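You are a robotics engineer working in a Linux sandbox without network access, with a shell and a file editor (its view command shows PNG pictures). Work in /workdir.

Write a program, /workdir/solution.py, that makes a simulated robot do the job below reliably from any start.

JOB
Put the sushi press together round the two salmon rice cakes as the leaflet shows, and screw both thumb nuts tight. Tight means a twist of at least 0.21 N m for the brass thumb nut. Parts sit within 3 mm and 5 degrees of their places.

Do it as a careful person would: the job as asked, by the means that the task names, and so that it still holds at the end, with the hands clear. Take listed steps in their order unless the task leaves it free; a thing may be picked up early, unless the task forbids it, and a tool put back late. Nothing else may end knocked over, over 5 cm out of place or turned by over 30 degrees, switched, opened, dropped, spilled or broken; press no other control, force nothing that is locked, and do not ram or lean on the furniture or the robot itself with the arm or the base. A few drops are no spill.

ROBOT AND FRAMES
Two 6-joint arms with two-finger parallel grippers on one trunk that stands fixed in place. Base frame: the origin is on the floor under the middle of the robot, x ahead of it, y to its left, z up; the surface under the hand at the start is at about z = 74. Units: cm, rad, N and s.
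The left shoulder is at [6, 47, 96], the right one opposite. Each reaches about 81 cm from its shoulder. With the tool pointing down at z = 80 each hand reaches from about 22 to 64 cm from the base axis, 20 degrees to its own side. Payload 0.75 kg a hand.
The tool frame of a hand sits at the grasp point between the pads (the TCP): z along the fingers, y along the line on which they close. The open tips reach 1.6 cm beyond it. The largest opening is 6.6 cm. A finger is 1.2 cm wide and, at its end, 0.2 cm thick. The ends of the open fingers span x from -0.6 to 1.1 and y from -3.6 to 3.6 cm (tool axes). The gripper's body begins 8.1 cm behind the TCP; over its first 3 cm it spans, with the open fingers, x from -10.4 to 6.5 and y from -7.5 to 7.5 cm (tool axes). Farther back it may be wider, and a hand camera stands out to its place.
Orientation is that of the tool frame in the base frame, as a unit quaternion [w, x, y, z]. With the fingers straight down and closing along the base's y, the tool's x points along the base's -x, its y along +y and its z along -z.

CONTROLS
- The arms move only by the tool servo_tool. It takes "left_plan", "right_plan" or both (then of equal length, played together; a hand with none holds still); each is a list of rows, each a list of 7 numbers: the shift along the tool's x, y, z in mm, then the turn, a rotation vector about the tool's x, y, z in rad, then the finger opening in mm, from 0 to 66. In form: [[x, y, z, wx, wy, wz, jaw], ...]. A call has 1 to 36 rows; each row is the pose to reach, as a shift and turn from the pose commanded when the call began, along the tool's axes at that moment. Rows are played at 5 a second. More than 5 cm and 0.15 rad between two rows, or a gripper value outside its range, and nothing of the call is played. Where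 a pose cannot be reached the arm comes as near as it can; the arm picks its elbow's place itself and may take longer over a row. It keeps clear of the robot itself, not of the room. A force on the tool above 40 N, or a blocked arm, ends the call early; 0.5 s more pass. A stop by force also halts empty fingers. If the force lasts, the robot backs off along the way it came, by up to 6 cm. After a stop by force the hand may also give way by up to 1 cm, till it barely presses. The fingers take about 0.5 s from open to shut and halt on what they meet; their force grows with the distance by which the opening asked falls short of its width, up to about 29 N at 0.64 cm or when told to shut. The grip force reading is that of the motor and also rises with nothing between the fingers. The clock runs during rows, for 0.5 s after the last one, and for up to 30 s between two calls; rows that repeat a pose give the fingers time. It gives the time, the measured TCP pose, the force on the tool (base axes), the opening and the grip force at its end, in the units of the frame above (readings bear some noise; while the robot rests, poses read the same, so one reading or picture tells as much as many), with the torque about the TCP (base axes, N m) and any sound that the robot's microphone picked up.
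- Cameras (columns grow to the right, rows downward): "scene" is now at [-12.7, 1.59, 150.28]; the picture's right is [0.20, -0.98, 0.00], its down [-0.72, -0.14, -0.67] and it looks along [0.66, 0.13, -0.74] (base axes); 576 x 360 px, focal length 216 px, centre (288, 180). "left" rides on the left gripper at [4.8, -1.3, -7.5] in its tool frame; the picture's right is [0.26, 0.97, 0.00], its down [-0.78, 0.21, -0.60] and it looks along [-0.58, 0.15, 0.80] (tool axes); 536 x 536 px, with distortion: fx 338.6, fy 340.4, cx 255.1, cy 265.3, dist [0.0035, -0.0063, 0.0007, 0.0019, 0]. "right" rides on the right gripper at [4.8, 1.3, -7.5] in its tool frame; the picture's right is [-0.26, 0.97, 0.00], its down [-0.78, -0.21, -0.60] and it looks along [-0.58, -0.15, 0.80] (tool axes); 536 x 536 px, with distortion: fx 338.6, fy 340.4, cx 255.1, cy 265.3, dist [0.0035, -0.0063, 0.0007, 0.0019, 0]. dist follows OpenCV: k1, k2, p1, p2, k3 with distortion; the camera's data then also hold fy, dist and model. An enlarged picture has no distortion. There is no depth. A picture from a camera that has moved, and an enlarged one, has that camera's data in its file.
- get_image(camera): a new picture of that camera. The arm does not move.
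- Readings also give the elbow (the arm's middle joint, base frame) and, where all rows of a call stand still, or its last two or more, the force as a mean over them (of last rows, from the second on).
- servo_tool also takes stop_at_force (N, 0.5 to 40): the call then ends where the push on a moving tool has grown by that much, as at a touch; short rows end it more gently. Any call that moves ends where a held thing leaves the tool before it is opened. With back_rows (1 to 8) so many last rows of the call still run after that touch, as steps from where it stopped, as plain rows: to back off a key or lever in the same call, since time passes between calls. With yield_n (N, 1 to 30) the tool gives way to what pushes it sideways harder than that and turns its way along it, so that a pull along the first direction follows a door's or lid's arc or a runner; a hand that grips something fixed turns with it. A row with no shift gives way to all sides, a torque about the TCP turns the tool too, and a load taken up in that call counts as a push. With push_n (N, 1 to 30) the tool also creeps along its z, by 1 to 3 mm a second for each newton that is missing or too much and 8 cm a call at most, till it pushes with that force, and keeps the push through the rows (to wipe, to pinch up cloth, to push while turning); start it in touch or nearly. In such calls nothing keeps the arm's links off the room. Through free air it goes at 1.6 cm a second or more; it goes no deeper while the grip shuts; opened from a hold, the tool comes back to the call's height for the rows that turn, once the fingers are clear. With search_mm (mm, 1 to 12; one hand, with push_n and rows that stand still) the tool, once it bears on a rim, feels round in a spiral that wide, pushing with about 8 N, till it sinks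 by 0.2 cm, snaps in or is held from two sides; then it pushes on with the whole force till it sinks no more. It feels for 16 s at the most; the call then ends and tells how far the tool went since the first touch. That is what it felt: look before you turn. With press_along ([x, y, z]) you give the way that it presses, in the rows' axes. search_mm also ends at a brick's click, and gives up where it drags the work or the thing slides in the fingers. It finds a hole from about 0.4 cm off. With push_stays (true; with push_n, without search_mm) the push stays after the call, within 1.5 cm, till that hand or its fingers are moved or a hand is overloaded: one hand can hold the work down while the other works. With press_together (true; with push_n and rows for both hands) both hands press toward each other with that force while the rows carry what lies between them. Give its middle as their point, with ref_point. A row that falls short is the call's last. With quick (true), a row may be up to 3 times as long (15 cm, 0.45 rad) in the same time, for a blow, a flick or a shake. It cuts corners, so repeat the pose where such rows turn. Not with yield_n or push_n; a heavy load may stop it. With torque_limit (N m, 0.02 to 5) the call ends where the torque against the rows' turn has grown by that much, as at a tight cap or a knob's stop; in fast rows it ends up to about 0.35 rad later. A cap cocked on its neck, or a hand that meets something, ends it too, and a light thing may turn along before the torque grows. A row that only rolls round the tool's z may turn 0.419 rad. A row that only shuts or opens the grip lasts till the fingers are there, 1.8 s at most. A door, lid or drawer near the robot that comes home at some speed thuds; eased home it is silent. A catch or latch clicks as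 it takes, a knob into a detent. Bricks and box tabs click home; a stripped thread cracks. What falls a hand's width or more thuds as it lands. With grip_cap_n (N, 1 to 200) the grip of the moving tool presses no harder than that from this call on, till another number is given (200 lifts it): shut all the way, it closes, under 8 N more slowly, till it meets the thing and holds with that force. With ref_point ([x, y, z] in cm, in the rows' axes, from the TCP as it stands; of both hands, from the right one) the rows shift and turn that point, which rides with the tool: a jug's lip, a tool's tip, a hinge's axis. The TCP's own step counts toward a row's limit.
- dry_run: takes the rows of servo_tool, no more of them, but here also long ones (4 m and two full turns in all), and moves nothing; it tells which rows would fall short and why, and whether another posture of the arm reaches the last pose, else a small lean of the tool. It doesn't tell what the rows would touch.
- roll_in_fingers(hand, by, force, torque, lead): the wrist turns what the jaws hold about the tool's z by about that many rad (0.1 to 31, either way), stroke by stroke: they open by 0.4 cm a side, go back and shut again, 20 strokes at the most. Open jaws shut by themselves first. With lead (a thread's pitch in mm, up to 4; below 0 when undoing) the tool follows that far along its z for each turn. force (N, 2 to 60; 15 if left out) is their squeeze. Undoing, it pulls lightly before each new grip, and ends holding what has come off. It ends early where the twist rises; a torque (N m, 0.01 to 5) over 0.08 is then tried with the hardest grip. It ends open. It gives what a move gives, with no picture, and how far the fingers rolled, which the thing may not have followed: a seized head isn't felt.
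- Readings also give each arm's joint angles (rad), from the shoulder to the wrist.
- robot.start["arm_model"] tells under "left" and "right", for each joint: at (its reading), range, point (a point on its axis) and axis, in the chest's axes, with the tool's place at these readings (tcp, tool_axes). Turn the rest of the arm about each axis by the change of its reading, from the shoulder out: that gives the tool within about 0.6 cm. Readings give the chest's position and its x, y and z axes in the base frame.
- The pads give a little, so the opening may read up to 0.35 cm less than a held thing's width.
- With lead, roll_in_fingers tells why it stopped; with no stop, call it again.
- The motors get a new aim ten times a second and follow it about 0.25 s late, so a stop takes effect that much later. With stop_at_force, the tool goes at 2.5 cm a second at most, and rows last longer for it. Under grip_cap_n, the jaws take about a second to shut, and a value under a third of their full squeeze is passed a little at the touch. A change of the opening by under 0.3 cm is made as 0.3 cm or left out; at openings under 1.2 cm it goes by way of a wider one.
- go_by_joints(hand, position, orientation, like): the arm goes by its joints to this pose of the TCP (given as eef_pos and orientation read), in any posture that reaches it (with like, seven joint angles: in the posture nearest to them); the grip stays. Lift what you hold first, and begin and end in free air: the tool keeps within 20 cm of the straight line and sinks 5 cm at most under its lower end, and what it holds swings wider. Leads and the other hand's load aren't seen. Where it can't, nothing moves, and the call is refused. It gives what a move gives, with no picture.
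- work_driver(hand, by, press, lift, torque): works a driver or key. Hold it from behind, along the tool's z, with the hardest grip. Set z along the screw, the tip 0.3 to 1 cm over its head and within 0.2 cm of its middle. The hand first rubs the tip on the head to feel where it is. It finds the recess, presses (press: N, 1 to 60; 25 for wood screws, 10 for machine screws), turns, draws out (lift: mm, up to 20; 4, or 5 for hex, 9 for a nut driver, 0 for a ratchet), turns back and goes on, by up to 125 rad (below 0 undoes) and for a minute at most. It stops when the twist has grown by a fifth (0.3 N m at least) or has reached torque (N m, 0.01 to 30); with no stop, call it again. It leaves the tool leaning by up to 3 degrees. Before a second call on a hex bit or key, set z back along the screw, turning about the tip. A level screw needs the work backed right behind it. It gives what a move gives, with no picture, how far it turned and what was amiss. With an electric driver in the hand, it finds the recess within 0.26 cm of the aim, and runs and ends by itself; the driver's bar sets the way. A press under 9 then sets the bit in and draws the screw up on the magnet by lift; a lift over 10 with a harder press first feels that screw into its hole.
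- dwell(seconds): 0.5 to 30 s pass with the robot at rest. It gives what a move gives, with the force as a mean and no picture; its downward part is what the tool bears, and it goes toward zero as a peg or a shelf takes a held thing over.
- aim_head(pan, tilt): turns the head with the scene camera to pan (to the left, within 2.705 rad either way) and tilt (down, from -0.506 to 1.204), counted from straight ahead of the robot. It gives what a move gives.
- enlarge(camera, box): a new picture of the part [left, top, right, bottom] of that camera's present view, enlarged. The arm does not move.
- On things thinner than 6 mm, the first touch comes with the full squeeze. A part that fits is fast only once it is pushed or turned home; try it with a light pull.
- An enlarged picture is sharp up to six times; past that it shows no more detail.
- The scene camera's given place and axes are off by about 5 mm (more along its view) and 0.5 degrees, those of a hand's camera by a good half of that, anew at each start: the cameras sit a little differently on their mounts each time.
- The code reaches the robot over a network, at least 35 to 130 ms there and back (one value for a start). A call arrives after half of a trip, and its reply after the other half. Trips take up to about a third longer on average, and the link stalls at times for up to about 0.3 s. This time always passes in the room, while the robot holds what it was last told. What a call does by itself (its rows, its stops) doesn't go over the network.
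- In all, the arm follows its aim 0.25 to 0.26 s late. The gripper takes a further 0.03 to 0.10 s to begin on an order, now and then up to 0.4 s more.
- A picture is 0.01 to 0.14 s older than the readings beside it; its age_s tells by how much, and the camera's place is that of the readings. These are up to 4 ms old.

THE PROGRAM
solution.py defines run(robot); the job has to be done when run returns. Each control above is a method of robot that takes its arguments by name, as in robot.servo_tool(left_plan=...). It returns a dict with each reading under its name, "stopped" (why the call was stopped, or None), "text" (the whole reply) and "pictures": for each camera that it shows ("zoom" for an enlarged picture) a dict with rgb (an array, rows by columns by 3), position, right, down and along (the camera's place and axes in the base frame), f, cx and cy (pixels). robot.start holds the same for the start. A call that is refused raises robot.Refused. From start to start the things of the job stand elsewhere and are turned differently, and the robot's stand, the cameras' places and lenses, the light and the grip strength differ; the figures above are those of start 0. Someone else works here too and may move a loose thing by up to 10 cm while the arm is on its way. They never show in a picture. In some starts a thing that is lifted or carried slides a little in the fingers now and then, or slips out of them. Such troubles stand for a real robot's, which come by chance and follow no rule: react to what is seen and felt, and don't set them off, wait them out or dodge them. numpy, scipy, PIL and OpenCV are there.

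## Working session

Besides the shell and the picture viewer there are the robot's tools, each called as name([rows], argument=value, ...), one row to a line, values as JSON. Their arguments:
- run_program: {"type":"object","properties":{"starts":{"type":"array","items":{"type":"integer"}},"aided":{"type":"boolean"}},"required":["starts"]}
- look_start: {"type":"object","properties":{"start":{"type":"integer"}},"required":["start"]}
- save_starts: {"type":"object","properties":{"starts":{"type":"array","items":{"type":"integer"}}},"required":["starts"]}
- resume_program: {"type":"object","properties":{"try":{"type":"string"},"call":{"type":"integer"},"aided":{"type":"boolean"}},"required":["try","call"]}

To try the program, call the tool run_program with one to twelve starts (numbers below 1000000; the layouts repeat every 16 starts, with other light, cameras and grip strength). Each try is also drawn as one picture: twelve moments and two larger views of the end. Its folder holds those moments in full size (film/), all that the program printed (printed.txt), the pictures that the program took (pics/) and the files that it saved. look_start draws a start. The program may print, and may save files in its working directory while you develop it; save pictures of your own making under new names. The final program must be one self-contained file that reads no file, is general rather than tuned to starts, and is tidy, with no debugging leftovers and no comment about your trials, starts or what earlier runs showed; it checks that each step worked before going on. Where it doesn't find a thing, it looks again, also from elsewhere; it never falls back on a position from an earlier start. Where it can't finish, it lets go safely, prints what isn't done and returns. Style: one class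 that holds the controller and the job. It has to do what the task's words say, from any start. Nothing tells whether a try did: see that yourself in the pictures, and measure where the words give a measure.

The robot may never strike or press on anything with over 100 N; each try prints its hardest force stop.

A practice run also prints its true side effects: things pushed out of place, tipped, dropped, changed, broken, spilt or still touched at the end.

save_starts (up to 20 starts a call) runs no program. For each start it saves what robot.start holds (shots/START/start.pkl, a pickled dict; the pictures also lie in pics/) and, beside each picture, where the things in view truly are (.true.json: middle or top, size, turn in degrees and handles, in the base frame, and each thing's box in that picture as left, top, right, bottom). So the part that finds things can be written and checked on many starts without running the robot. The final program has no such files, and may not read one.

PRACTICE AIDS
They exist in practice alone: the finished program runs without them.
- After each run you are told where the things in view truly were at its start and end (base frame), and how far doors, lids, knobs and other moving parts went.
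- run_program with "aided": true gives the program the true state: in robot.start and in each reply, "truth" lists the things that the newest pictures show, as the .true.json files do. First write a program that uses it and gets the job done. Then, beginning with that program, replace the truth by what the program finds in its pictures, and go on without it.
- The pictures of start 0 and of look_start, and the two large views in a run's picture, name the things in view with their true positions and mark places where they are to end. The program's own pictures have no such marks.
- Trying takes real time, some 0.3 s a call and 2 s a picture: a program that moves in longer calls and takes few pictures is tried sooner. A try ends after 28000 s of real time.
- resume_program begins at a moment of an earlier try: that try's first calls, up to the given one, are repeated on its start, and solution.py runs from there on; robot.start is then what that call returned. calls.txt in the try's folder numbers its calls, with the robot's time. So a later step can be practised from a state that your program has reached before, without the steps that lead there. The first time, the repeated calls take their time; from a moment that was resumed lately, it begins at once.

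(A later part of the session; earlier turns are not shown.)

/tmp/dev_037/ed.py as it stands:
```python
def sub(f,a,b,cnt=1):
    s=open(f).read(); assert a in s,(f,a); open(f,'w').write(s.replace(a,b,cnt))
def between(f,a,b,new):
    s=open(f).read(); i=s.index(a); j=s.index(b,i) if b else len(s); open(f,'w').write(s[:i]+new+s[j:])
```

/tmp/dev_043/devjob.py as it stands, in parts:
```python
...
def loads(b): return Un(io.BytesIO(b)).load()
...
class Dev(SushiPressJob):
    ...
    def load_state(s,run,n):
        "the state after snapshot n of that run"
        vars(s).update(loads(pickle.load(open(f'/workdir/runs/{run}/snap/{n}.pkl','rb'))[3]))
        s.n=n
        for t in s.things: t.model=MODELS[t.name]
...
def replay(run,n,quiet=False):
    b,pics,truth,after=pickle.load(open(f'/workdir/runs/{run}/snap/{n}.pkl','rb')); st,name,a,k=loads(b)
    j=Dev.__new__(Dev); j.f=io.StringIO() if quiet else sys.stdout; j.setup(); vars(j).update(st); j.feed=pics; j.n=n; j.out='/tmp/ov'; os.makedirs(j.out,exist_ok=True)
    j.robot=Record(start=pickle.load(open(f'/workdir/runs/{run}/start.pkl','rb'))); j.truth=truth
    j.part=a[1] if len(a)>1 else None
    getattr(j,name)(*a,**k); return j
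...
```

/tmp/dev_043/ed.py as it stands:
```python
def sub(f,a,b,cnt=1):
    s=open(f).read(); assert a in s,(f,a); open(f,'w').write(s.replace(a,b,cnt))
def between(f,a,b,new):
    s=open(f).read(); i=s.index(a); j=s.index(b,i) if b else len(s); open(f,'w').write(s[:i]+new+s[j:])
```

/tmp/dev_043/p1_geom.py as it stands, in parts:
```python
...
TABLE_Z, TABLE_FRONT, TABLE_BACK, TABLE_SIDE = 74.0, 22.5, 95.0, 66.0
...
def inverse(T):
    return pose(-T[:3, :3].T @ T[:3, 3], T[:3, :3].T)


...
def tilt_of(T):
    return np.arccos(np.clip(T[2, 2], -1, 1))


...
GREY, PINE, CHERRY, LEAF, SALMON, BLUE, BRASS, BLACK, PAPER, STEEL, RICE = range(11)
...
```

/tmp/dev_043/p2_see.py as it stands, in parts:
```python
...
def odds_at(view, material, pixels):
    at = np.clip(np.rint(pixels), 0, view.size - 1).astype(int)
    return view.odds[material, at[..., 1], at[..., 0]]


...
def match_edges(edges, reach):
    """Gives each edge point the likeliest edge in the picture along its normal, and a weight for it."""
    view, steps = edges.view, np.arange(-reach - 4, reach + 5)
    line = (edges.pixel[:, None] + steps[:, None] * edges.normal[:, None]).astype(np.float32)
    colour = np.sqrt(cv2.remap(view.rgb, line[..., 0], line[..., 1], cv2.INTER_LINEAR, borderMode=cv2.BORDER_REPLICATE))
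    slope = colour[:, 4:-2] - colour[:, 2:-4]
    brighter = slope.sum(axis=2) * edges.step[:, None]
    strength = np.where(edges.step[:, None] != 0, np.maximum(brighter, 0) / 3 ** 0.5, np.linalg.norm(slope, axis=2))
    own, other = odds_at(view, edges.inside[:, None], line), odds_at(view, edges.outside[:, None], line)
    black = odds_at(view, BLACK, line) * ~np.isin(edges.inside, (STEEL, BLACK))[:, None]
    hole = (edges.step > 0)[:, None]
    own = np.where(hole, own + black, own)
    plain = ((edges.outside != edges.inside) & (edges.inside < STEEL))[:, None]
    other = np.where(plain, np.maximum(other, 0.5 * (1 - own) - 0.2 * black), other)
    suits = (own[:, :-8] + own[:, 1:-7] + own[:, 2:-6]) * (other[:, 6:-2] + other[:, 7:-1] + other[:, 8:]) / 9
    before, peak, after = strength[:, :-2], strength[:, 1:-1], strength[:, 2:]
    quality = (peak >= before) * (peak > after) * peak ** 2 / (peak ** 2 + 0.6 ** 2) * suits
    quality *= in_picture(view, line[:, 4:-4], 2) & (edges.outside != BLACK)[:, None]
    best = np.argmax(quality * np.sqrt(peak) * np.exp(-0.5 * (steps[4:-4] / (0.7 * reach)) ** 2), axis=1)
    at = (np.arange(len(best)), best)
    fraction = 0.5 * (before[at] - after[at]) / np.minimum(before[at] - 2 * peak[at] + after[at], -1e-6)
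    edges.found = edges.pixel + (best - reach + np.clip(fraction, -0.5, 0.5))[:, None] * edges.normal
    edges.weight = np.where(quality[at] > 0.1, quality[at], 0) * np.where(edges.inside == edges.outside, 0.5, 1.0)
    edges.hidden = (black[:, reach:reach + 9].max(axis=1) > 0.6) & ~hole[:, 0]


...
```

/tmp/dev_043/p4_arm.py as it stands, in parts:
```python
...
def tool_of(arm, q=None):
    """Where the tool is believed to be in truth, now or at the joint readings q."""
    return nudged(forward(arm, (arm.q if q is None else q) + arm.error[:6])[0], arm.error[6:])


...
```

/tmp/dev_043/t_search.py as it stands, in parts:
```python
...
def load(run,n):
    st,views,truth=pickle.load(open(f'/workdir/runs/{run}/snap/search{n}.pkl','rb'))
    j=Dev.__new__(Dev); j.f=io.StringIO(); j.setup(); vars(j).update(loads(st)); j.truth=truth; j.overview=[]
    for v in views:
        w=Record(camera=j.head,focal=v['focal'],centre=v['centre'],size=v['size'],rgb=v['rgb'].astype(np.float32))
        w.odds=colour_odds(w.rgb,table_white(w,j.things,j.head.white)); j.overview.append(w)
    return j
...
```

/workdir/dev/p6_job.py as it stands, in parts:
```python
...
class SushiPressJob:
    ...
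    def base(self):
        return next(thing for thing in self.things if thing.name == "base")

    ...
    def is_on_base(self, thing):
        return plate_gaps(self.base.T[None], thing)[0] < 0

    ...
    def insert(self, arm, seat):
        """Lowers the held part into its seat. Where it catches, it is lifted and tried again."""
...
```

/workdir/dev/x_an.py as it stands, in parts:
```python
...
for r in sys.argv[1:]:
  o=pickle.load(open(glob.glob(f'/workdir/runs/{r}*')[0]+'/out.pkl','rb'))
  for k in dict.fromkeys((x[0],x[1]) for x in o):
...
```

run_program(starts=[600,602,472,612,613,614,615,616,617,618,619,620], aided=true)

```text
start 600: the program ran to its end; ended at 1679 s after 1109 calls; force stops 0; side effects: none; picture: runs/044_start600/film.png
truly, at the start (base frame, cm): sushi press base middle [56.8, 5.6, 80.3], turned -101.0 degrees; long slotted board middle [41.9, 31.6, 76.4], turned -58.0 degrees; salmon rice cake middle [35.0, -7.0, 76.4], turned -93.0 degrees; pressing block middle [46.0, -18.2, 75.8], turned -89.0 degrees; long slotted board middle [50.9, 33.8, 76.4], turned -83.0 degrees; salmon rice cake middle [34.0, -14.9, 76.4], turned -100.0 degrees; pressing block middle [54.1, -16.0, 75.8], turned -116.0 degrees; short slotted board middle [64.2, 38.3, 76.1], turned -10.0 degrees; short slotted board middle [65.4, 30.8, 76.1], turned -6.0 degrees; short slotted board middle [59.6, 25.8, 76.1], turned 3.0 degrees; clamp bar middle [43.2, 3.8, 74.8], turned -88.0 degrees; brass thumb nut middle [63.0, -16.9, 74.8], turned 90.0 degrees; brass thumb nut middle [71.7, -22.9, 74.8], turned 53.0 degrees; blue oblong platter middle [34.5, -11.0, 74.4], turned -97.0 degrees
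truly, at the end (base frame, cm): sushi press base middle [35.8, 12.8, 80.3], turned -104.0 degrees; long slotted board middle [32.7, 13.5, 78.2], turned -103.0 degrees; pressing block middle [36.5, 15.7, 81.4], turned -103.0 degrees; long slotted board middle [38.9, 12.0, 78.2], turned -103.0 degrees; pressing block middle [35.0, 9.5, 81.4], turned -103.0 degrees; short slotted board middle [37.2, 18.9, 78.5], turned -13.0 degrees; short slotted board middle [34.3, 6.4, 78.5], turned -14.0 degrees; short slotted board middle [35.8, 12.7, 78.5], turned -13.0 degrees; clamp bar middle [35.7, 12.7, 84.0], turned -104.0 degrees; brass thumb nut middle [38.4, 23.7, 85.7], turned -1.0 degrees; brass thumb nut middle [33.2, 1.9, 85.7], turned 96.0 degrees
The press is together, and both nuts are tight.

start 602: the program ran to its end; ended at 1644 s after 1119 calls; force stops 0; side effects: none; picture: runs/044_start602/film.png
truly, at the start (base frame, cm): sushi press base middle [57.2, 4.4, 80.3], turned -94.0 degrees; long slotted board middle [43.6, 36.6, 76.4], turned -99.0 degrees; salmon rice cake middle [37.1, -17.1, 76.4], turned -68.0 degrees; pressing block middle [51.5, -16.6, 75.8], turned -66.0 degrees; long slotted board middle [49.9, 35.0, 76.4], turned -92.0 degrees; salmon rice cake middle [39.5, -24.7, 76.4], turned -75.0 degrees; pressing block middle [57.9, -26.4, 75.8], turned -70.0 degrees; short slotted board middle [63.4, 37.2, 76.1], turned -6.0 degrees; short slotted board middle [61.4, 22.5, 76.1], turned 16.0 degrees; short slotted board middle [58.8, 31.0, 76.1], turned -6.0 degrees; clamp bar middle [40.2, 7.4, 74.8], turned -66.0 degrees; brass thumb nut middle [64.5, -15.8, 74.8], turned 89.0 degrees; brass thumb nut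 middle [71.3, -21.2, 74.8], turned 73.0 degrees; blue oblong platter middle [38.3, -20.9, 74.4], turned -72.0 degrees
truly, at the end (base frame, cm): sushi press base middle [32.8, 3.5, 80.3], turned -90.0 degrees; long slotted board middle [35.9, 3.4, 78.2], turned -90.0 degrees; pressing block middle [32.7, 0.2, 81.4], turned 0.0 degrees; long slotted board middle [29.5, 3.5, 78.2], turned -90.0 degrees; pressing block middle [32.7, 6.7, 81.4], turned 0.0 degrees; short slotted board middle [32.7, 9.9, 78.5], turned 0.0 degrees; short slotted board middle [32.7, -2.9, 78.5], turned 0.0 degrees; short slotted board middle [32.7, 3.5, 78.5], turned 0.0 degrees; clamp bar middle [32.7, 3.5, 84.0], turned -90.0 degrees; brass thumb nut middle [32.8, 14.7, 85.7], turned 104.0 degrees; brass thumb nut middle [32.7, -7.7, 85.7], turned 126.0 degrees; blue oblong platter middle [38.3, -20.9, 74.4], turned -72.0 degrees
Trouble: the nut is not in the fingers as planned.
The press is together, and both nuts are tight.

start 472: the program ran to its end; ended at 1822 s after 1276 calls; force stops 0; side effects: none; picture: runs/044_start472/film.png
truly, at the start (base frame, cm): sushi press base middle [56.8, 5.6, 80.3], turned -101.0 degrees; long slotted board middle [41.9, 31.6, 76.4], turned -58.0 degrees; salmon rice cake middle [35.0, -7.0, 76.4], turned -93.0 degrees; pressing block middle [46.0, -18.2, 75.8], turned -89.0 degrees; long slotted board middle [50.9, 33.8, 76.4], turned -83.0 degrees; salmon rice cake middle [34.0, -14.9, 76.4], turned -100.0 degrees; pressing block middle [54.1, -16.0, 75.8], turned -116.0 degrees; short slotted board middle [64.2, 38.3, 76.1], turned -10.0 degrees; short slotted board middle [65.4, 30.8, 76.1], turned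 -6.0 degrees; short slotted board middle [59.6, 25.8, 76.1], turned 3.0 degrees; clamp bar middle [43.2, 3.8, 74.8], turned -88.0 degrees; brass thumb nut middle [63.0, -16.9, 74.8], turned 90.0 degrees; brass thumb nut middle [71.7, -22.9, 74.8], turned 53.0 degrees; blue oblong platter middle [34.5, -11.0, 74.4], turned -97.0 degrees
truly, at the end (base frame, cm): sushi press base middle [32.5, 13.7, 80.3], turned -91.0 degrees; long slotted board middle [29.3, 13.9, 78.2], turned -91.0 degrees; pressing block middle [32.5, 16.9, 81.4], turned -1.0 degrees; long slotted board middle [35.7, 13.7, 78.2], turned -91.0 degrees; pressing block middle [32.5, 10.6, 81.4], turned -91.0 degrees; short slotted board middle [32.6, 20.2, 78.5], turned -1.0 degrees; short slotted board middle [32.4, 7.3, 78.5], turned -1.0 degrees; short slotted board middle [32.5, 13.8, 78.5], turned -1.0 degrees; clamp bar middle [32.4, 13.7, 84.0], turned -91.0 degrees; brass thumb nut middle [32.7, 24.9, 85.7], turned 120.0 degrees; brass thumb nut middle [32.2, 2.5, 85.7], turned -14.0 degrees
Trouble: the nut is not in the fingers as planned.
Trouble: stopped in row 5 (right hand): the held thing left the tool; the commanded pose is now the measured one.
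The press is together, and both nuts are tight.

start 612: the program ran to its end; ended at 1602 s after 1075 calls; force stops 0; side effects: none; picture: runs/044_start612/film.png
truly, at the start (base frame, cm): sushi press base middle [56.0, 5.7, 80.3], turned -74.0 degrees; long slotted board middle [43.8, 34.4, 76.4], turned -78.0 degrees; salmon rice cake middle [46.5, -18.9, 76.4], turned -82.0 degrees; pressing block middle [55.9, -14.7, 75.8], turned -104.0 degrees; long slotted board middle [50.6, 31.2, 76.4], turned -86.0 degrees; salmon rice cake middle [47.1, -26.9, 76.4], turned -89.0 degrees; pressing block middle [57.9, -27.0, 75.8], turned -115.0 degrees; short slotted board middle [61.7, 38.1, 76.1], turned -15.0 degrees; short slotted board middle [65.1, 31.9, 76.1], turned 19.0 degrees; short slotted board middle [61.3, 24.6, 76.1], turned 14.0 degrees; clamp bar middle [40.2, 8.6, 74.8], turned -81.0 degrees; brass thumb nut middle [64.4, -13.8, 74.8], turned 68.0 degrees; brass thumb nut middle [64.6, -22.3, 74.8], turned 76.0 degrees; blue oblong platter middle [46.8, -22.9, 74.4], turned -86.0 degrees
truly, at the end (base frame, cm): sushi press base middle [30.7, 0.7, 80.3], turned -90.0 degrees; long slotted board middle [27.4, 0.7, 78.2], turned -90.0 degrees; salmon rice cake middle [30.6, 3.9, 78.0], turned -90.0 degrees; pressing block middle [30.6, 3.8, 81.4], turned -90.0 degrees; long slotted board middle [33.8, 0.6, 78.2], turned -90.0 degrees; pressing block middle [30.7, -2.5, 81.4], turned -90.0 degrees; short slotted board middle [30.6, 0.6, 78.5], turned 0.0 degrees; short slotted board middle [30.6, -5.7, 78.5], turned 0.0 degrees; short slotted board middle [30.7, 7.1, 78.5], turned 0.0 degrees; clamp bar middle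 [30.6, 0.7, 84.0], turned -90.0 degrees; brass thumb nut middle [30.6, -10.5, 85.7], turned 39.0 degrees; brass thumb nut middle [30.7, 11.9, 85.7], turned 77.0 degrees; blue oblong platter middle [46.8, -22.9, 74.4], turned -86.0 degrees
The press is together, and both nuts are tight.

start 613: the program ran to its end; ended at 1598 s after 1109 calls; force stops 0; side effects: none; picture: runs/044_start613/film.png
truly, at the start (base frame, cm): sushi press base middle [55.8, 4.6, 80.3], turned -85.0 degrees; long slotted board middle [37.1, 33.7, 76.4], turned -102.0 degrees; salmon rice cake middle [43.7, -21.4, 76.4], turned -72.0 degrees; pressing block middle [56.2, -14.3, 75.8], turned -82.0 degrees; long slotted board middle [48.7, 32.0, 76.4], turned -102.0 degrees; salmon rice cake middle [45.6, -29.1, 76.4], turned -79.0 degrees; pressing block middle [58.0, -28.2, 75.8], turned -97.0 degrees; short slotted board middle [63.5, 42.0, 76.1], turned 34.0 degrees; short slotted board middle [69.3, 34.2, 76.1], turned 5.0 degrees; short slotted board middle [60.0, 24.1, 76.1], turned 30.0 degrees; clamp bar middle [39.9, 8.9, 74.8], turned -76.0 degrees; brass thumb nut middle [62.3, -16.0, 74.8], turned 101.0 degrees; brass thumb nut middle [67.6, -23.1, 74.8], turned 63.0 degrees; blue oblong platter middle [44.6, -25.2, 74.4], turned -76.0 degrees
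truly, at the end (base frame, cm): sushi press base middle [32.5, 1.0, 80.3], turned -90.0 degrees; long slotted board middle [29.3, 1.1, 78.2], turned -90.0 degrees; salmon rice cake middle [32.5, 4.3, 78.0], turned -89.0 degrees; pressing block middle [32.5, 4.2, 81.4], turned 0.0 degrees; long slotted board middle [35.7, 1.1, 78.2], turned -90.0 degrees; pressing block middle [32.5, -2.1, 81.4], turned -90.0 degrees; short slotted board middle [32.5, 1.0, 78.5], turned 0.0 degrees; short slotted board middle [32.4, -5.3, 78.5], turned 0.0 degrees; short slotted board middle [32.5, 7.4, 78.5], turned 0.0 degrees; clamp bar middle [32.4, 1.1, 84.0], turned -90.0 degrees; brass thumb nut middle [32.5, 12.2, 85.7], turned 156.0 degrees; brass thumb nut middle [32.5, -10.2, 85.7], turned 155.0 degrees; blue oblong platter middle [44.6, -25.2, 74.4], turned -76.0 degrees
Trouble: the bar is not where it was.
The press is together, and both nuts are tight.

start 614: the program ran to its end; ended at 1633 s after 1107 calls; force stops 0; side effects: none; picture: runs/044_start614/film.png
truly, at the start (base frame, cm): sushi press base middle [57.4, 5.8, 80.3], turned -84.0 degrees; long slotted board middle [41.0, 31.6, 76.4], turned -66.0 degrees; salmon rice cake middle [35.1, -14.6, 76.4], turned -97.0 degrees; pressing block middle [46.0, -16.8, 75.8], turned -125.0 degrees; long slotted board middle [50.2, 33.5, 76.4], turned -83.0 degrees; salmon rice cake middle [33.6, -22.4, 76.4], turned -104.0 degrees; pressing block middle [55.2, -22.4, 75.8], turned -104.0 degrees; short slotted board middle [65.9, 39.6, 76.1], turned 4.0 degrees; short slotted board middle [65.3, 31.6, 76.1], turned -15.0 degrees; short slotted board middle [59.2, 25.7, 76.1],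 turned 15.0 degrees; clamp bar middle [40.7, 4.9, 74.8], turned -72.0 degrees; brass thumb nut middle [62.1, -19.2, 74.8], turned 93.0 degrees; brass thumb nut middle [61.9, -26.3, 74.8], turned 92.0 degrees; blue oblong platter middle [34.4, -18.5, 74.4], turned -101.0 degrees; leaflet middle [79.8, -6.2, 87.3], turned -98.0 degrees
truly, at the end (base frame, cm): sushi press base middle [37.5, 7.0, 80.3], turned -70.0 degrees; long slotted board middle [34.5, 5.9, 78.2], turned -70.0 degrees; pressing block middle [36.4, 10.1, 81.4], turned -70.0 degrees; long slotted board middle [40.5, 8.1, 78.2], turned -70.0 degrees; pressing block middle [38.5, 4.0, 81.4], turned -70.0 degrees; short slotted board middle [35.3, 13.0, 78.5], turned 20.0 degrees; short slotted board middle [39.7, 1.0, 78.5], turned 20.0 degrees; short slotted board middle [37.5, 7.0, 78.5], turned 20.0 degrees; clamp bar middle [37.4, 7.0, 84.0], turned -70.0 degrees; brass thumb nut middle [41.3, -3.5, 85.7], turned 100.0 degrees; brass thumb nut middle [33.7, 17.5, 85.7], turned 78.0 degrees; blue oblong platter middle [34.4, -18.5, 74.4], turned -101.0 degrees
The press is together, and both nuts are tight.

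start 615: the program ran to its end; ended at 1590 s after 1100 calls; force stops 0; side effects: none; picture: runs/044_start615/film.png
truly, at the start (base frame, cm): sushi press base middle [53.2, 4.8, 80.3], turned -89.0 degrees; long slotted board middle [35.6, 30.7, 76.4], turned -124.0 degrees; salmon rice cake middle [39.8, -16.0, 76.4], turned -91.0 degrees; pressing block middle [54.4, -15.1, 75.8], turned -87.0 degrees; long slotted board middle [49.3, 32.9, 76.4], turned -90.0 degrees; salmon rice cake middle [39.1, -24.0, 76.4], turned -98.0 degrees; pressing block middle [58.5, -25.4, 75.8], turned -96.0 degrees; short slotted board middle [72.3, 35.6, 76.1], turned -36.0 degrees; short slotted board middle [57.8, 37.4, 76.1], turned -20.0 degrees; short slotted board middle [61.4, 24.2, 76.1], turned 17.0 degrees; clamp bar middle [42.0, 5.0, 74.8], turned -95.0 degrees; brass thumb nut middle [63.6, -13.4, 74.8], turned 114.0 degrees; brass thumb nut middle [64.8, -24.6, 74.8], turned 111.0 degrees; blue oblong platter middle [39.4, -20.0, 74.4], turned -95.0 degrees
truly, at the end (base frame, cm): sushi press base middle [32.8, 4.3, 80.3], turned -93.0 degrees; long slotted board middle [36.0, 4.1, 78.2], turned 87.0 degrees; pressing block middle [32.9, 7.4, 81.4], turned -93.0 degrees; long slotted board middle [29.6, 4.5, 78.2], turned -93.0 degrees; pressing block middle [32.5, 1.0, 81.4], turned -93.0 degrees; short slotted board middle [32.5, -2.1, 78.5], turned -3.0 degrees; short slotted board middle [32.8, 4.2, 78.5], turned -3.0 degrees; short slotted board middle [33.1, 10.7, 78.5], turned -3.0 degrees; clamp bar middle [32.7, 4.3, 84.0], turned -93.0 degrees; brass thumb nut middle [32.3, -6.9, 85.7], turned 110.0 degrees; brass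 thumb nut middle [33.3, 15.5, 85.7], turned 119.0 degrees; blue oblong platter middle [39.4, -20.0, 74.4], turned -95.0 degrees
The press is together, and both nuts are tight.

start 616: the program ran to its end; ended at 1764 s after 1178 calls; force stops 0; side effects: none; picture: runs/044_start616/film.png
truly, at the start (base frame, cm): sushi press base middle [56.8, 5.6, 80.3], turned -101.0 degrees; long slotted board middle [41.9, 31.6, 76.4], turned -58.0 degrees; salmon rice cake middle [35.0, -7.0, 76.4], turned -93.0 degrees; pressing block middle [46.0, -18.2, 75.8], turned -89.0 degrees; long slotted board middle [50.9, 33.8, 76.4], turned -83.0 degrees; salmon rice cake middle [34.0, -14.9, 76.4], turned -100.0 degrees; pressing block middle [54.1, -16.0, 75.8], turned -116.0 degrees; short slotted board middle [64.2, 38.3, 76.1], turned -10.0 degrees; short slotted board middle [65.4, 30.8, 76.1], turned -6.0 degrees; short slotted board middle [59.6, 25.8, 76.1], turned 3.0 degrees; clamp bar middle [43.2, 3.8, 74.8], turned -88.0 degrees; brass thumb nut middle [63.0, -16.9, 74.8], turned 90.0 degrees; brass thumb nut middle [71.7, -22.9, 74.8], turned 53.0 degrees; blue oblong platter middle [34.5, -11.0, 74.4], turned -97.0 degrees
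truly, at the end (base frame, cm): sushi press base middle [37.2, 14.3, 80.3], turned -57.0 degrees; long slotted board middle [34.5, 12.6, 78.2], turned -57.0 degrees; pressing block middle [35.4, 16.9, 81.4], turned -147.0 degrees; long slotted board middle [39.9, 16.0, 78.2], turned -57.0 degrees; pressing block middle [38.8, 11.6, 81.4], turned -57.0 degrees; short slotted board middle [33.7, 19.7, 78.5], turned 33.0 degrees; short slotted board middle [40.6, 8.9, 78.5], turned 33.0 degrees; short slotted board middle [37.1, 14.3, 78.5], turned 33.0 degrees; clamp bar middle [37.1, 14.3, 84.0], turned -57.0 degrees; brass thumb nut middle [31.1, 23.8, 85.7], turned 158.0 degrees; brass thumb nut middle [43.2, 4.9, 85.7], turned -156.0 degrees
The press is together, and both nuts are tight.

start 617: the program ran to its end; ended at 1534 s after 1085 calls; force stops 0; side effects: none; picture: runs/044_start617/film.png
truly, at the start (base frame, cm): sushi press base middle [58.5, 4.5, 80.3], turned -60.0 degrees; long slotted board middle [33.9, 32.0, 76.4], turned -86.0 degrees; salmon rice cake middle [40.4, -18.7, 76.4], turned -67.0 degrees; pressing block middle [54.0, -17.0, 75.8], turned -98.0 degrees; long slotted board middle [41.1, 29.6, 76.4], turned -82.0 degrees; salmon rice cake middle [43.0, -26.2, 76.4], turned -74.0 degrees; pressing block middle [55.5, -25.4, 75.8], turned -79.0 degrees; short slotted board middle [56.1, 39.1, 76.1], turned -1.0 degrees; short slotted board middle [66.3, 23.1, 76.1], turned 3.0 degrees; short slotted board middle [51.1, 31.4, 76.1], turned -11.0 degrees; clamp bar middle [40.0, 4.5, 74.8], turned -77.0 degrees; brass thumb nut middle [62.7, -16.1, 74.8], turned 113.0 degrees; brass thumb nut middle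 [68.7, -19.0, 74.8], turned 64.0 degrees; blue oblong platter middle [41.7, -22.5, 74.4], turned -71.0 degrees
truly, at the end (base frame, cm): sushi press base middle [32.3, 1.2, 80.3], turned -94.0 degrees; long slotted board middle [35.4, 1.0, 78.2], turned -94.0 degrees; pressing block middle [32.5, 4.4, 81.4], turned -94.0 degrees; long slotted board middle [29.1, 1.4, 78.2], turned -94.0 degrees; pressing block middle [32.1, -2.0, 81.4], turned -4.0 degrees; short slotted board middle [32.7, 7.6, 78.5], turned -4.0 degrees; short slotted board middle [31.8, -5.2, 78.5], turned -4.0 degrees; short slotted board middle [32.3, 1.2, 78.5], turned -4.0 degrees; clamp bar middle [32.3, 1.3, 84.0], turned -94.0 degrees; brass thumb nut middle [33.1, 12.4, 85.7], turned 47.0 degrees; brass thumb nut middle [31.5, -10.0, 85.7], turned 112.0 degrees; blue oblong platter middle [41.7, -22.5, 74.4], turned -71.0 degrees
The press is together, and both nuts are tight.

start 618: the program ran to its end; ended at 1576 s after 1063 calls; force stops 0; side effects: none; picture: runs/044_start618/film.png
truly, at the start (base frame, cm): sushi press base middle [57.2, 4.4, 80.3], turned -94.0 degrees; long slotted board middle [43.5, 36.7, 76.4], turned -99.0 degrees; salmon rice cake middle [37.1, -17.0, 76.4], turned -68.0 degrees; pressing block middle [51.5, -16.6, 75.8], turned -66.0 degrees; long slotted board middle [49.9, 35.0, 76.4], turned -92.0 degrees; salmon rice cake middle [39.5, -24.6, 76.4], turned -75.0 degrees; pressing block middle [57.9, -26.4, 75.8], turned -70.0 degrees; short slotted board middle [63.4, 37.2, 76.1], turned -6.0 degrees; short slotted board middle [61.4, 22.5, 76.1], turned 16.0 degrees; short slotted board middle [58.8, 31.0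, 76.1], turned -6.0 degrees; clamp bar middle [40.2, 7.4, 74.8], turned -66.0 degrees; brass thumb nut middle [64.5, -15.8, 74.8], turned 89.0 degrees; brass thumb nut middle [71.3, -21.2, 74.8], turned 73.0 degrees; blue oblong platter middle [38.3, -20.8, 74.4], turned -72.0 degrees
truly, at the end (base frame, cm): sushi press base middle [32.0, 3.7, 80.3], turned -91.0 degrees; long slotted board middle [35.2, 3.6, 78.2], turned -91.0 degrees; pressing block middle [31.9, 0.5, 81.4], turned -1.0 degrees; long slotted board middle [28.8, 3.7, 78.2], turned -91.0 degrees; pressing block middle [32.0, 6.7, 81.4], turned -1.0 degrees; short slotted board middle [32.1, 10.0, 78.5], turned -1.0 degrees; short slotted board middle [31.9, -2.7, 78.5], turned -1.0 degrees; short slotted board middle [32.0, 3.6, 78.5], turned -1.0 degrees; clamp bar middle [31.9, 3.6, 84.0], turned -91.0 degrees; brass thumb nut middle [32.2, 14.9, 85.7], turned 154.0 degrees; brass thumb nut middle [31.8, -7.5, 85.7], turned 101.0 degrees; blue oblong platter middle [38.3, -20.8, 74.4], turned -72.0 degrees
The press is together, and both nuts are tight.

start 619: the program ran to its end; ended at 1675 s after 1112 calls; force stops 0; side effects: none; picture: runs/044_start619/film.png
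truly, at the start (base frame, cm): sushi press base middle [57.3, 4.3, 80.3], turned -85.0 degrees; long slotted board middle [43.6, 31.8, 76.4], turned -73.0 degrees; salmon rice cake middle [44.7, -20.9, 76.4], turned -108.0 degrees; pressing block middle [54.3, -16.7, 75.8], turned -99.0 degrees; long slotted board middle [52.0, 34.5, 76.4], turned -93.0 degrees; salmon rice cake middle [41.7, -28.3, 76.4], turned -115.0 degrees; pressing block middle [55.5, -28.3, 75.8], turned -109.0 degrees; short slotted board middle [61.4, 43.2, 76.1], turned 5.0 degrees; short slotted board middle [60.6, 33.8, 76.1], turned -28.0 degrees; short slotted board middle [61.0, 26.7, 76.1], turned 14.0 degrees; clamp bar middle [44.0, 8.6, 74.8], turned -103.0 degrees; brass thumb nut middle [64.4, -17.0, 74.8], turned 86.0 degrees; brass thumb nut middle [71.4, -26.0, 74.8], turned 91.0 degrees; blue oblong platter middle [43.2, -24.6, 74.4], turned -112.0 degrees
truly, at the end (base frame, cm): sushi press base middle [32.4, 1.4, 80.3], turned -92.0 degrees; long slotted board middle [29.2, 1.5, 78.2], turned -92.0 degrees; salmon rice cake middle [32.4, 4.6, 78.0], turned 179.0 degrees; pressing block middle [32.4, 4.6, 81.4], turned -92.0 degrees; long slotted board middle [35.6, 1.3, 78.2], turned -92.0 degrees; pressing block middle [32.3, -1.8, 81.4], turned -91.0 degrees; short slotted board middle [32.4, 1.4, 78.5], turned -2.0 degrees; short slotted board middle [32.6, 7.8, 78.5], turned -2.0 degrees; short slotted board middle [32.2, -5.0, 78.5], turned -2.0 degrees; clamp bar middle [32.4, 1.3, 84.0], turned -92.0 degrees; brass thumb nut middle [32.7, 12.6, 85.7], turned 94.0 degrees; brass thumb nut middle [32.1, -9.8, 85.7], turned 108.0 degrees; blue oblong platter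 middle [43.2, -24.6, 74.4], turned -112.0 degrees
The press is together, and both nuts are tight.

start 620: the program ran to its end; ended at 1727 s after 1219 calls; force stops 0; side effects: none; picture: runs/044_start620/film.png
truly, at the start (base frame, cm): sushi press base middle [55.1, 7.8, 80.3], turned -101.0 degrees; long slotted board middle [44.8, 37.5, 76.4], turned -82.0 degrees; salmon rice cake middle [39.1, -15.6, 76.4], turned -102.0 degrees; pressing block middle [53.1, -12.8, 75.8], turned -94.0 degrees; long slotted board middle [52.1, 36.7, 76.4], turned -89.0 degrees; salmon rice cake middle [36.9, -23.3, 76.4], turned -109.0 degrees; pressing block middle [56.7, -24.1, 75.8], turned -82.0 degrees; short slotted board middle [61.7, 40.7, 76.1], turned 16.0 degrees; short slotted board middle [66.3, 33.9, 76.1], turned 15.0 degrees; short slotted board middle [60.8, 27.4, 76.1], turned 10.0 degrees; clamp bar middle [40.5, 5.3, 74.8], turned -99.0 degrees; brass thumb nut middle [66.6, -15.0, 74.8], turned 64.0 degrees; brass thumb nut middle [65.3, -27.3, 74.8], turned 79.0 degrees; blue oblong platter middle [38.0, -19.5, 74.4], turned -106.0 degrees
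truly, at the end (base frame, cm): sushi press base middle [31.7, 4.9, 80.3], turned -92.0 degrees; long slotted board middle [28.4, 5.0, 78.2], turned -92.0 degrees; pressing block middle [31.8, 8.1, 81.4], turned -92.0 degrees; long slotted board middle [34.8, 4.8, 78.2], turned -92.0 degrees; pressing block middle [31.5, 1.7, 81.4], turned -2.0 degrees; short slotted board middle [31.6, 4.9, 78.5], turned -2.0 degrees; short slotted board middle [31.4, -1.5, 78.5], turned -2.0 degrees; short slotted board middle [31.9, 11.3, 78.5], turned -2.0 degrees; clamp bar middle [31.6, 4.9, 84.0], turned -92.0 degrees; brass thumb nut middle [32.1, 16.1, 85.7], turned 65.0 degrees; brass thumb nut middle [31.3, -6.3, 85.7], turned 101.0 degrees; blue oblong platter middle [38.0, -19.5, 74.4], turned -106.0 degrees
Trouble: stopped in row 7 (left hand): the held thing left the tool; the commanded pose is now the measured one.
The press is together, and both nuts are tight.
```

```bash
cd /workdir; cp /tmp/built_043.py solution.py; grep -H "TROUBLE\|EXC" runs/044_*/notes.txt | cut -c1-200
```

```text
runs/044_start472/notes.txt:[1005 t=1364 w=777] TROUBLE the nut is not in the fingers as planned ['fill', 'put_down', 'take']
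runs/044_start472/notes.txt:[1034 t=1412 w=797] TROUBLE stopped in row 5 (right hand): the held thing left the tool; the commanded pose is now the measured one ['fill', 'put_down', 'set_down', 'travel
runs/044_start602/notes.txt:[869 t=1210 w=677] TROUBLE the nut is not in the fingers as planned ['fill', 'put_down', 'take']
runs/044_start613/notes.txt:[16 t=25 w=59] TROUBLE the bar is not where it was ['put_down', 'take', 'approach']
runs/044_start620/notes.txt:[708 t=869 w=552] TROUBLE stopped in row 7 (left hand): the held thing left the tool; the commanded pose is now the measured one ['fill', 'fit_part', 'travel', 'move', 'fol
```

```bash
cd /workdir; cat > dev/t_nut.py <<'E'
"""replays the looks at nuts of some runs; prints support and the fitted nut's tilt and height"""
import sys,glob,re,pickle,os
from devjob import *
import devjob
Dev.overlay=lambda s,tag:None
res={}
for run in sorted(sum((glob.glob(f'/workdir/runs/{r}*') for r in sys.argv[2:]),[])):
    run=os.path.basename(run); last=''
    for line in open(f'/workdir/runs/{run}/notes.txt'):
        m=re.match(r'\[(\d+) ',line)
        if not m: continue
        if '>> take' in line: last='take'
        if ' grip ' in line and last=='take' and 2.55<float(line.split()[-1])<2.8: last='gripped'
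        if ' look ' in line and last=='gripped':
            last=''; n=int(m[1])
            st,name,a,k=loads(pickle.load(open(f'/workdir/runs/{run}/snap/{n}.pkl','rb'))[0])
            if len(a)<2 or a[1] is None or a[1].name!='nut': continue
            j=replay(run,n,True); p=j.part
            res[run,n]=(p.support,p.seen,np.degrees(tilt_of(p.T)),p.T[2,3]-TABLE_Z,np.degrees(np.arccos(-tool_of(next(x for x in j.arms if x.load is p))[2,2])))
pickle.dump(res,open(sys.argv[1],'wb'))
for k,v in sorted(res.items(),key=lambda e:e[1][0])[:14]: print(k,np.array(v))
print(len(res),np.percentile([v[0] for v in res.values()],[0,10,25,50]))
E
time dev/py dev/t_nut.py /tmp/nut0.pkl 044
```

```text
Traceback (most recent call last):
  File "/workdir/dev/t_nut.py", line 19, in <module>
    res[run,n]=(p.support,p.seen,np.degrees(tilt_of(p.T)),p.T[2,3]-TABLE_Z,np.degrees(np.arccos(-tool_of(next(x for x in j.arms if x.load is p))[2,2])))
                                                                                                         ~~~~^^^^^^^^^^^^^^^^^^^^^^^^^^^^^^^^^^
StopIteration

real	0m1.874s
user	0m1.409s
sys	0m0.209s
```

```bash
cd /workdir; cat dev/p3_find.py; grep -n "def nut_model" -A14 dev/p1_geom.py
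```

```text
from p2_see import *  # DEV
# ---------------------------------------------------------------- finding things

WANTED = {"leaflet": 1, "base": 1, "bar": 1, "cake": 2, "platter": 1, "block": 2, "long board": 2, "short board": 3, "nut": 2}
BYSTANDERS = ("leaflet", "platter")
PLATTER_TOP = 0.8
# The parts in the leaflet's order, each with the tilts (degrees about its x axis) at which it can lie still.
RESTS = {"long board": (0, 90, 180), "cake": (0, 90, 180), "short board": (0, 90, 180), "block": (0, 90, 118, 180),
         "bar": (0, 90), "nut": (0, 90, 180)}


def resting_pose(name, tilt=0, level=0.0, pitch=0):
    """The pose of a tilted thing with its middle over the origin and its lowest point this high above the table."""
    shape, R = MODELS[name], turn(Y * np.radians(pitch)) @ turn(X * np.radians(tilt))
    middle = R @ shape.middle
    return pose((-middle[0], -middle[1], TABLE_Z + level - np.min(shape.skin @ R[2])), R)


def silhouette(view, things, corner=(0, 0), size=None):
    """The material that the things show in each pixel of a window, and -1 elsewhere."""
    picture, solids = np.full(tuple(view.size if size is None else size)[::-1], -1, np.int16), []
    for thing in things:
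        nearer = thing.T[:3, 2] * np.sign((view.camera.T[:3, 3] - middle_of(thing)) @ thing.T[:3, 2])
        for solid in thing.model.solids:
            corners = carry(thing.T, solid.corners)
            solids.append((np.max(corners @ nearer), corners, solid.material))
    for _, corners, material in sorted(solids, key=lambda solid: solid[0]):
        outline = cv2.convexHull(np.rint((project(view, corners)[0] - corner) * 16).astype(np.int32))
        cv2.fillConvexPoly(picture, outline, int(material), cv2.LINE_8, 4)
    return picture


def on_work_area(points):
    return (points[..., 0] > TABLE_FRONT) & (points[..., 0] < TABLE_BACK - 5) & (np.abs(points[..., 1]) < TABLE_SIDE)


def reduced(view, factor):
    odds = view.odds[:, factor // 2::factor, factor // 2::factor]
    return Record(camera=view.camera, focal=view.focal / factor, centre=(view.centre - factor // 2) / factor,
                  size=np.array(odds.shape[:0:-1]), odds=odds)


def likely_places(view, name, rests, known, count, most_cells=40):
    """Poses of a thing, resting in one of the given ways, whose silhouettes suit the colours that known things leave over.

    The printed leaflet and the table's surroundings may show any colour, so they count neither for nor against a pose.
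    Of the leaflet itself, only the foot shows against the table.
    """
    shape, margin = MODELS[name], 200
    view = reduced(view, 1 + int(shape.reach / 8))
    colours = [m for m in dict.fromkeys(shape.materials) if m < STEEL]
    ground = on_level(view, np.dstack(np.meshgrid(*map(np.arange, view.size))), TABLE_Z)
    surroundings = np.any(np.abs(ground[..., :2]) > (TABLE_BACK, TABLE_SIDE), axis=-1)
    covered = np.where(surroundings, PAPER, silhouette(view, known))
    spare = {m: view.odds[m] * (1 - cv2.dilate(np.uint8(np.isin(covered, (m, PAPER))), np.ones((3, 3), np.uint8)))
             for m in colours}
    seeds = np.argwhere(spare[CHERRY if CHERRY in colours else colours[0]] > 0.6)[:, ::-1]
    inner = {m: np.pad(np.maximum(spare[m], np.float32(0.4) * (covered >= 0)), margin) for m in colours}
    outer, cell, places = np.pad(sum(spare.values()), margin), max(8.0, 0.8 * shape.reach), []
    for rest in rests:
        level = carry(rest, shape.middle)[2]
        spots = on_level(view, seeds, TABLE_Z if name == "leaflet" else level)
        cells, sizes = np.unique(np.rint(spots[on_work_area(spots), :2] / cell), axis=0, return_counts=True)
        yaws = np.arange(0, (shape.symmetry if abs(rest[2, 2]) > 0.99 else 2 * np.pi) + 1e-3, min(0.2, 0.9 / shape.reach))
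        for x, y in cells[[i for i in np.argsort(-sizes)[:most_cells] if sizes[i] > 8]] * cell:
            centre, depth = project(view, np.array([x, y, level]))
            half, slack = (int(size * view.focal[0] / max(depth, 1)) + 4 for size in (shape.reach, 0.55 * cell))
            corner = np.rint(centre).astype(int) - half
            left, top = corner - slack + margin
            window = np.s_[top:top + 2 * (half + slack) + 1, left:left + 2 * (half + slack) + 1]
            if min(left, top) < 0 or outer[window].shape != (2 * (half + slack) + 1,) * 2:
                continue
            for yaw in yaws:
                T = flat_pose(x, y, yaw, 0) @ rest
                drawn = silhouette(view, [new_thing(name, T)], corner, (2 * half + 1,) * 2)
                rim = np.float32(cv2.dilate(np.uint8(drawn >= 0), np.ones((7, 7), np.uint8)) & (drawn < 0))
                score = sum(cv2.matchTemplate(inner[m][window], np.float32(drawn == m), cv2.TM_CCORR) for m in colours)
                score /= max(1, np.isin(drawn, colours).sum())
                score -= 0.5 * cv2.matchTemplate(outer[window], rim, cv2.TM_CCORR) / max(1, rim.sum())
                _, best, _, at = cv2.minMaxLoc(score)
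                spot = on_level(view, centre + at - slack, level)
                if best > 0.3 and on_work_area(spot):
                    places.append((best, shifted(T, spot - (x, y, level))))
    chosen, fixed = [], bulk(known) if known else None
    for _, T in sorted(places, key=lambda place: -place[0]):
        if len(chosen) < count and all(mismatch(shape, T, other) > 1.5 for other in chosen) and can_lie(name, T, fixed, 0.9):
            chosen.append(T)
    return chosen


def like_poses(shape, T):
    """The poses in which a thing looks the same as at T."""
    return [T @ flat_pose(0, 0, yaw, 0) for yaw in np.arange(0, 6.2, shape.symmetry or np.pi / 12)]


def nearest_like(shape, goal, T):
    """Of the poses that look like the goal, the one nearest to T."""
    R = goal[:3, :3].T @ T[:3, :3]
    yaw = np.arctan2(R[1, 0] - R[0, 1], R[0, 0] + R[1, 1])
    return goal @ flat_pose(0, 0, yaw - wrap(yaw, shape.symmetry) if shape.symmetry else yaw, 0)


def mismatch(shape, T, goal):
    """How far the farthest point of a thing at T is from where it would be at the goal."""
    return np.linalg.norm(carry(T, shape.skin) - carry(nearest_like(shape, goal, T), shape.skin), axis=1).max()


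def colour_share(view, thing, known):
    """How well the pixels in which the thing should show suit its colours. Those that known things explain count less."""
    rows, columns = np.nonzero(silhouette(view, [thing])[::2, ::2] >= 0)
    pixels, eye = 2 * np.c_[columns, rows], view.camera.T[:3, 3]
    targets = eye + rays(view, pixels)
    (reach, material), (behind, background) = first_hit(eye, targets, [thing], 0.08), first_hit(eye, targets, known)
    coloured = np.isfinite(reach) & (material < STEEL)
    suits = np.minimum(1.5 * odds_at(view, material, pixels), np.where(background == material, 0.4, 1))
    return suits[coloured & (reach < behind)].sum() / max(np.sum(coloured & (reach < behind)), 0.35 * coloured.sum(), 1)


def can_lie(name, T, fixed, slack):
    """Tells whether a thing at T would touch the table or the fixed bulk, and be inside of neither."""
    body, lifts = bulk([new_thing(name, T)]), (0, PLATTER_TOP / 2 * (name != "platter"))
    gap = 0 if fixed is None else min(gap_between(body, pose(Z * lift), fixed, 2) for lift in lifts)
    return -slack < gap < slack + PLATTER_TOP * (name == "cake")


def best_match(name, places, views, known, covariance, trusted=False):
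    """Fits a thing to the views from each of the places. Gives the best one, whose .merit runs from 0 to 1."""
    tried, fixed = [new_thing(name, np.eye(4))], bulk(known) if known else None
    for T in places:
        thing = new_thing(name, T)
        fit(views, [thing], known + [thing], [freedom([thing], middle_of(thing), covariance)], (11, 8, 5, 3))
        if thing.seen > 10 and (can_lie(name, thing.T, fixed, 0.35) or (trusted and mismatch(thing.model, thing.T, T) < 0.9)):
            thing.merit = thing.support * colour_share(views[0], thing, known)
            tried.append(thing)
    DEBUG.append((name, [(round(float(t.merit), 2), round(np.degrees(tilt_of(t.T)))) for t in sorted(tried[1:], key=lambda t: -t.merit)[:4]]))  # DEV
    return max(tried, key=lambda thing: thing.merit)


def find(name, rests, views, known):
    """The likeliest thing of this kind besides the known ones. The first view is searched, and all are used for fitting."""
    return best_match(name, likely_places(views[0], name, rests, known, 4 * len(rests)), views, known, on_table(1.0, 0.2))


def find_anyhow(name, views, known, hints):
    """Like find, for a part that may be at one of the hinted poses, or lie in any way on the table or on other things."""
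    rests = [resting_pose(name, tilt) for tilt in RESTS.get(name, [0])] + [resting_pose(name, 0, PLATTER_TOP)] * (name == "cake")
    anyhow = covariance_of([0.7, 0.7, 0.4, 0.15, 0.15, 0.2])
    best = max(find(name, rests, views, known), best_match(name, hints, views, known, anyhow / 4, trusted=True),
               key=lambda thing: thing.merit)
    if best.merit > 0.75 or name not in RESTS:
        return best
    rests = [resting_pose(name, *way) for way in product(range(0, max(RESTS[name]) + 1, 30), (0.4, 2.2, 4.0, 5.5, 6.7, 9.1, 11.2),
                                                         (-20, 0, 20) if name.endswith("board") else [0])]
    askew = best_match(name, likely_places(views[0], name, rests, known, 30, 3), views, known, anyhow)
    return askew if askew.merit > best.merit + 0.05 else best


DEBUG = []  # DEV
244:def nut_model():
245-    boss, neck = NUT_BOSS, 0.85
246-    return model([prism(ring(0, NUT_RADIUS, 12), boss, NUT_HEIGHT, BRASS), prism(ring(0, neck, 8), 0, boss, BRASS)],
247-                 prism_edges(ring(0, NUT_RADIUS, 36), boss, NUT_HEIGHT, BRASS, upright=False)
248-                 + prism_edges(ring(0, neck, 20), 0, boss, BRASS, upright=False)[::2]
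249-                 + barrel_edges(0, NUT_RADIUS, boss, NUT_HEIGHT, BRASS) + barrel_edges(0, neck, 0, boss, BRASS)
250-                 + mark_edges(ring(0, 0.4, 16), NUT_HEIGHT, BRASS, BRASS)
251-                 + mark_edges(ring(0, 0.4, 16), 0, BRASS, BRASS, -Z), 0.0)
252-
253-
254-def finger_model(side):
255-    """A wedge in the tool's frame, with the inside of its tip at y = 0."""
256-    def section(back):
257-        return [(x, side * y, TIP_Z - back) for x in (TIP_X - 0.495 - 0.36 * back, TIP_X + 0.495 + 0.188 * back)
258-                for y in (0.1 * back, 0.176 + 0.484 * back)]
```

```bash
cd /workdir; sed -i "s/if len(a)<2 or a\[1\] is None or a\[1\].name!='nut': continue/if len(a)<2 or a[1] is None or a[1].name!='nut' or a[0].load is not a[1]: continue/; s/if ' grip ' in line and last=='take' and .*: last=/if ' grip ' in line and last=='take': last=/" dev/t_nut.py; time dev/py dev/t_nut.py /tmp/nut0.pkl 044 042
```

```text
('044_start602', 869) [ 0.28 32.    0.69  0.06 39.93]
('044_start472', 1032) [ 0.4  25.    0.43 -0.18 46.19]
('042_start123217', 717) [ 0.41 34.    0.07 -0.07 40.02]
('044_start472', 1005) [ 0.46 28.    0.42  0.07 40.66]
('042_start488', 918) [ 0.52 33.    4.71 -0.06 39.95]
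('042_start472', 1045) [ 0.52 25.    0.61 -0.07 40.04]
('044_start472', 1062) [ 0.54 26.    1.28 -0.23 40.98]
('044_start602', 896) [ 0.57 23.    0.62 -0.34 45.89]
('044_start620', 995) [ 0.6  40.   90.29  1.39 46.96]
('044_start616', 942) [ 0.62 29.    0.48  0.06 39.68]
('042_start300', 1062) [  0.62  24.   179.03  12.48  46.38]
('042_start300', 1139) [ 0.64 39.   90.97  1.59 46.87]
('042_start488', 728) [ 0.65 34.    1.03 -0.07  0.13]
('044_start614', 686) [ 0.68 37.    0.12 -0.12  0.1 ]
108 [0.28 0.64 0.87 0.92]
real	0m22.281s
user	0m21.267s
sys	0m0.554s
```

```bash
cd /workdir; cat > dev/t_nut2.py <<'E'
"""replays every 3rd look whose part is a nut; saves support and pose"""
import sys,glob,re,pickle,os
from devjob import *
Dev.overlay=lambda s,tag:None
res={}
for run in sorted(sum((glob.glob(f'/workdir/runs/{r}*') for r in sys.argv[2:]),[])):
    run=os.path.basename(run); on=False; c=0
    for line in open(f'/workdir/runs/{run}/notes.txt'):
        m=re.match(r'\[(\d+) ',line)
        if 'way nut' in line: on=True
        if m and on and ' look ' in line and ' part ' in line:
            c+=1
            if c%3: continue
            n=int(m[1]); j=replay(run,n,True); p=j.part
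            if p.name=='nut': res[run,n]=(p.support,p.seen,(inverse(j.base.T)@p.T)[:3,3] if j.is_on_base(p) else p.T[:3,3])
pickle.dump(res,open(sys.argv[1],'wb'))
E
(dev/py dev/t_nut2.py /tmp/n2_0.pkl 044 ) ; cat > /tmp/e4.py <<'E'
import sys; sys.path.insert(0,'/workdir/dev')
from ed import *
S='/workdir/dev/p2_see.py'
sub(S,'''    """Gives each edge point the likeliest edge in the picture along its normal, and a weight for it."""
''','''    """Gives each edge point the likeliest edge in the picture along its normal, and a weight for it.

    Brass that is seen at a glancing angle may be as pale as pine.
    """
''')
sub(S,'''    own = np.where(hole, own + black, own)
''','''    sheen = odds_at(view, PINE, line) * ((edges.inside == BRASS) & (edges.outside != PINE))[:, None]
    own, other = own + sheen + black * hole, other + sheen * (edges.outside == BRASS)[:, None]
''')
E
dev/py /tmp/e4.py; dev/py dev/t_nut.py /tmp/nut1.pkl 044 042 & dev/py dev/t_nut2.py /tmp/n2_1.pkl 044; wait; dev/py - <<'E'
import pickle,numpy as np
np.set_printoptions(precision=3,suppress=True)
a,b=(pickle.load(open(f'/tmp/n2_{i}.pkl','rb')) for i in (0,1))
d=np.array([np.linalg.norm(a[k][2]-b[k][2]) for k in a]); print(len(d),np.percentile(d,[50,90,99,100]))
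for x in (a,b): print(np.percentile([v[0] for v in x.values()],[0,2,10,50]))
for k in sorted(a,key=lambda k:-np.linalg.norm(a[k][2]-b[k][2]))[:5]: print(k,a[k],b[k])
E
```

```text
('042_start472', 1045) [ 0.55 29.    0.32  0.02 40.04]
('044_start472', 1005) [ 0.58 31.    0.47  0.19 40.66]
('044_start600', 889) [ 0.59 32.    0.51  0.06 40.12]
('044_start472', 1062) [ 0.61 33.    0.49 -0.13 40.98]
('042_start123217', 717) [ 0.61 36.    0.08 -0.01 40.05]
('044_start472', 1032) [ 0.64 28.    0.08 -0.06 46.19]
('042_start488', 918) [ 0.67 33.    0.23  0.06 39.95]
('044_start602', 896) [ 0.67 27.    0.41 -0.22 45.89]
('044_start618', 860) [ 0.69 32.    0.06  0.03 39.93]
('044_start620', 995) [ 0.69 45.   90.41  1.43 46.95]
('044_start616', 942) [ 0.69 29.    0.43  0.06 39.68]
('044_start602', 869) [ 0.7  33.    0.82  0.06 39.93]
('042_start123217', 745) [ 0.74 31.    0.33  0.16 34.38]
('044_start472', 772) [ 0.8  30.    0.51  0.01 34.31]
108 [0.55 0.69 0.9  1.  ]
138 [0.006 0.018 0.172 0.517]
[0.281 0.573 0.658 0.741]
[0.581 0.673 0.788 0.875]
('044_start620', 739) (np.float64(0.75), np.float64(32.0), array([43.052,  7.916, 76.14 ])) (np.float64(0.9090909090909091), np.float64(33.0), array([42.938,  7.899, 76.644]))
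('044_start600', 889) (np.float64(0.7037037037037037), np.float64(27.0), array([ 72.521, -22.61 ,  73.885])) (np.float64(0.59375), np.float64(32.0), array([ 72.534, -22.594,  74.063]))
('044_start616', 949) (np.float64(0.7708333333333334), np.float64(48.0), array([27.66 ,  7.931, 76.359])) (np.float64(0.6326530612244898), np.float64(49.0), array([27.586,  8.025, 76.465]))
('044_start472', 1067) (np.float64(0.7021276595744681), np.float64(47.0), array([44.178,  8.504, 76.817])) (np.float64(0.7021276595744681), np.float64(47.0), array([44.166,  8.429, 76.917]))
('044_start472', 1005) (np.float64(0.4642857142857143), np.float64(28.0), array([ 71.267, -22.711,  74.071])) (np.float64(0.5806451612903226), np.float64(31.0), array([ 71.277, -22.706,  74.194]))
```

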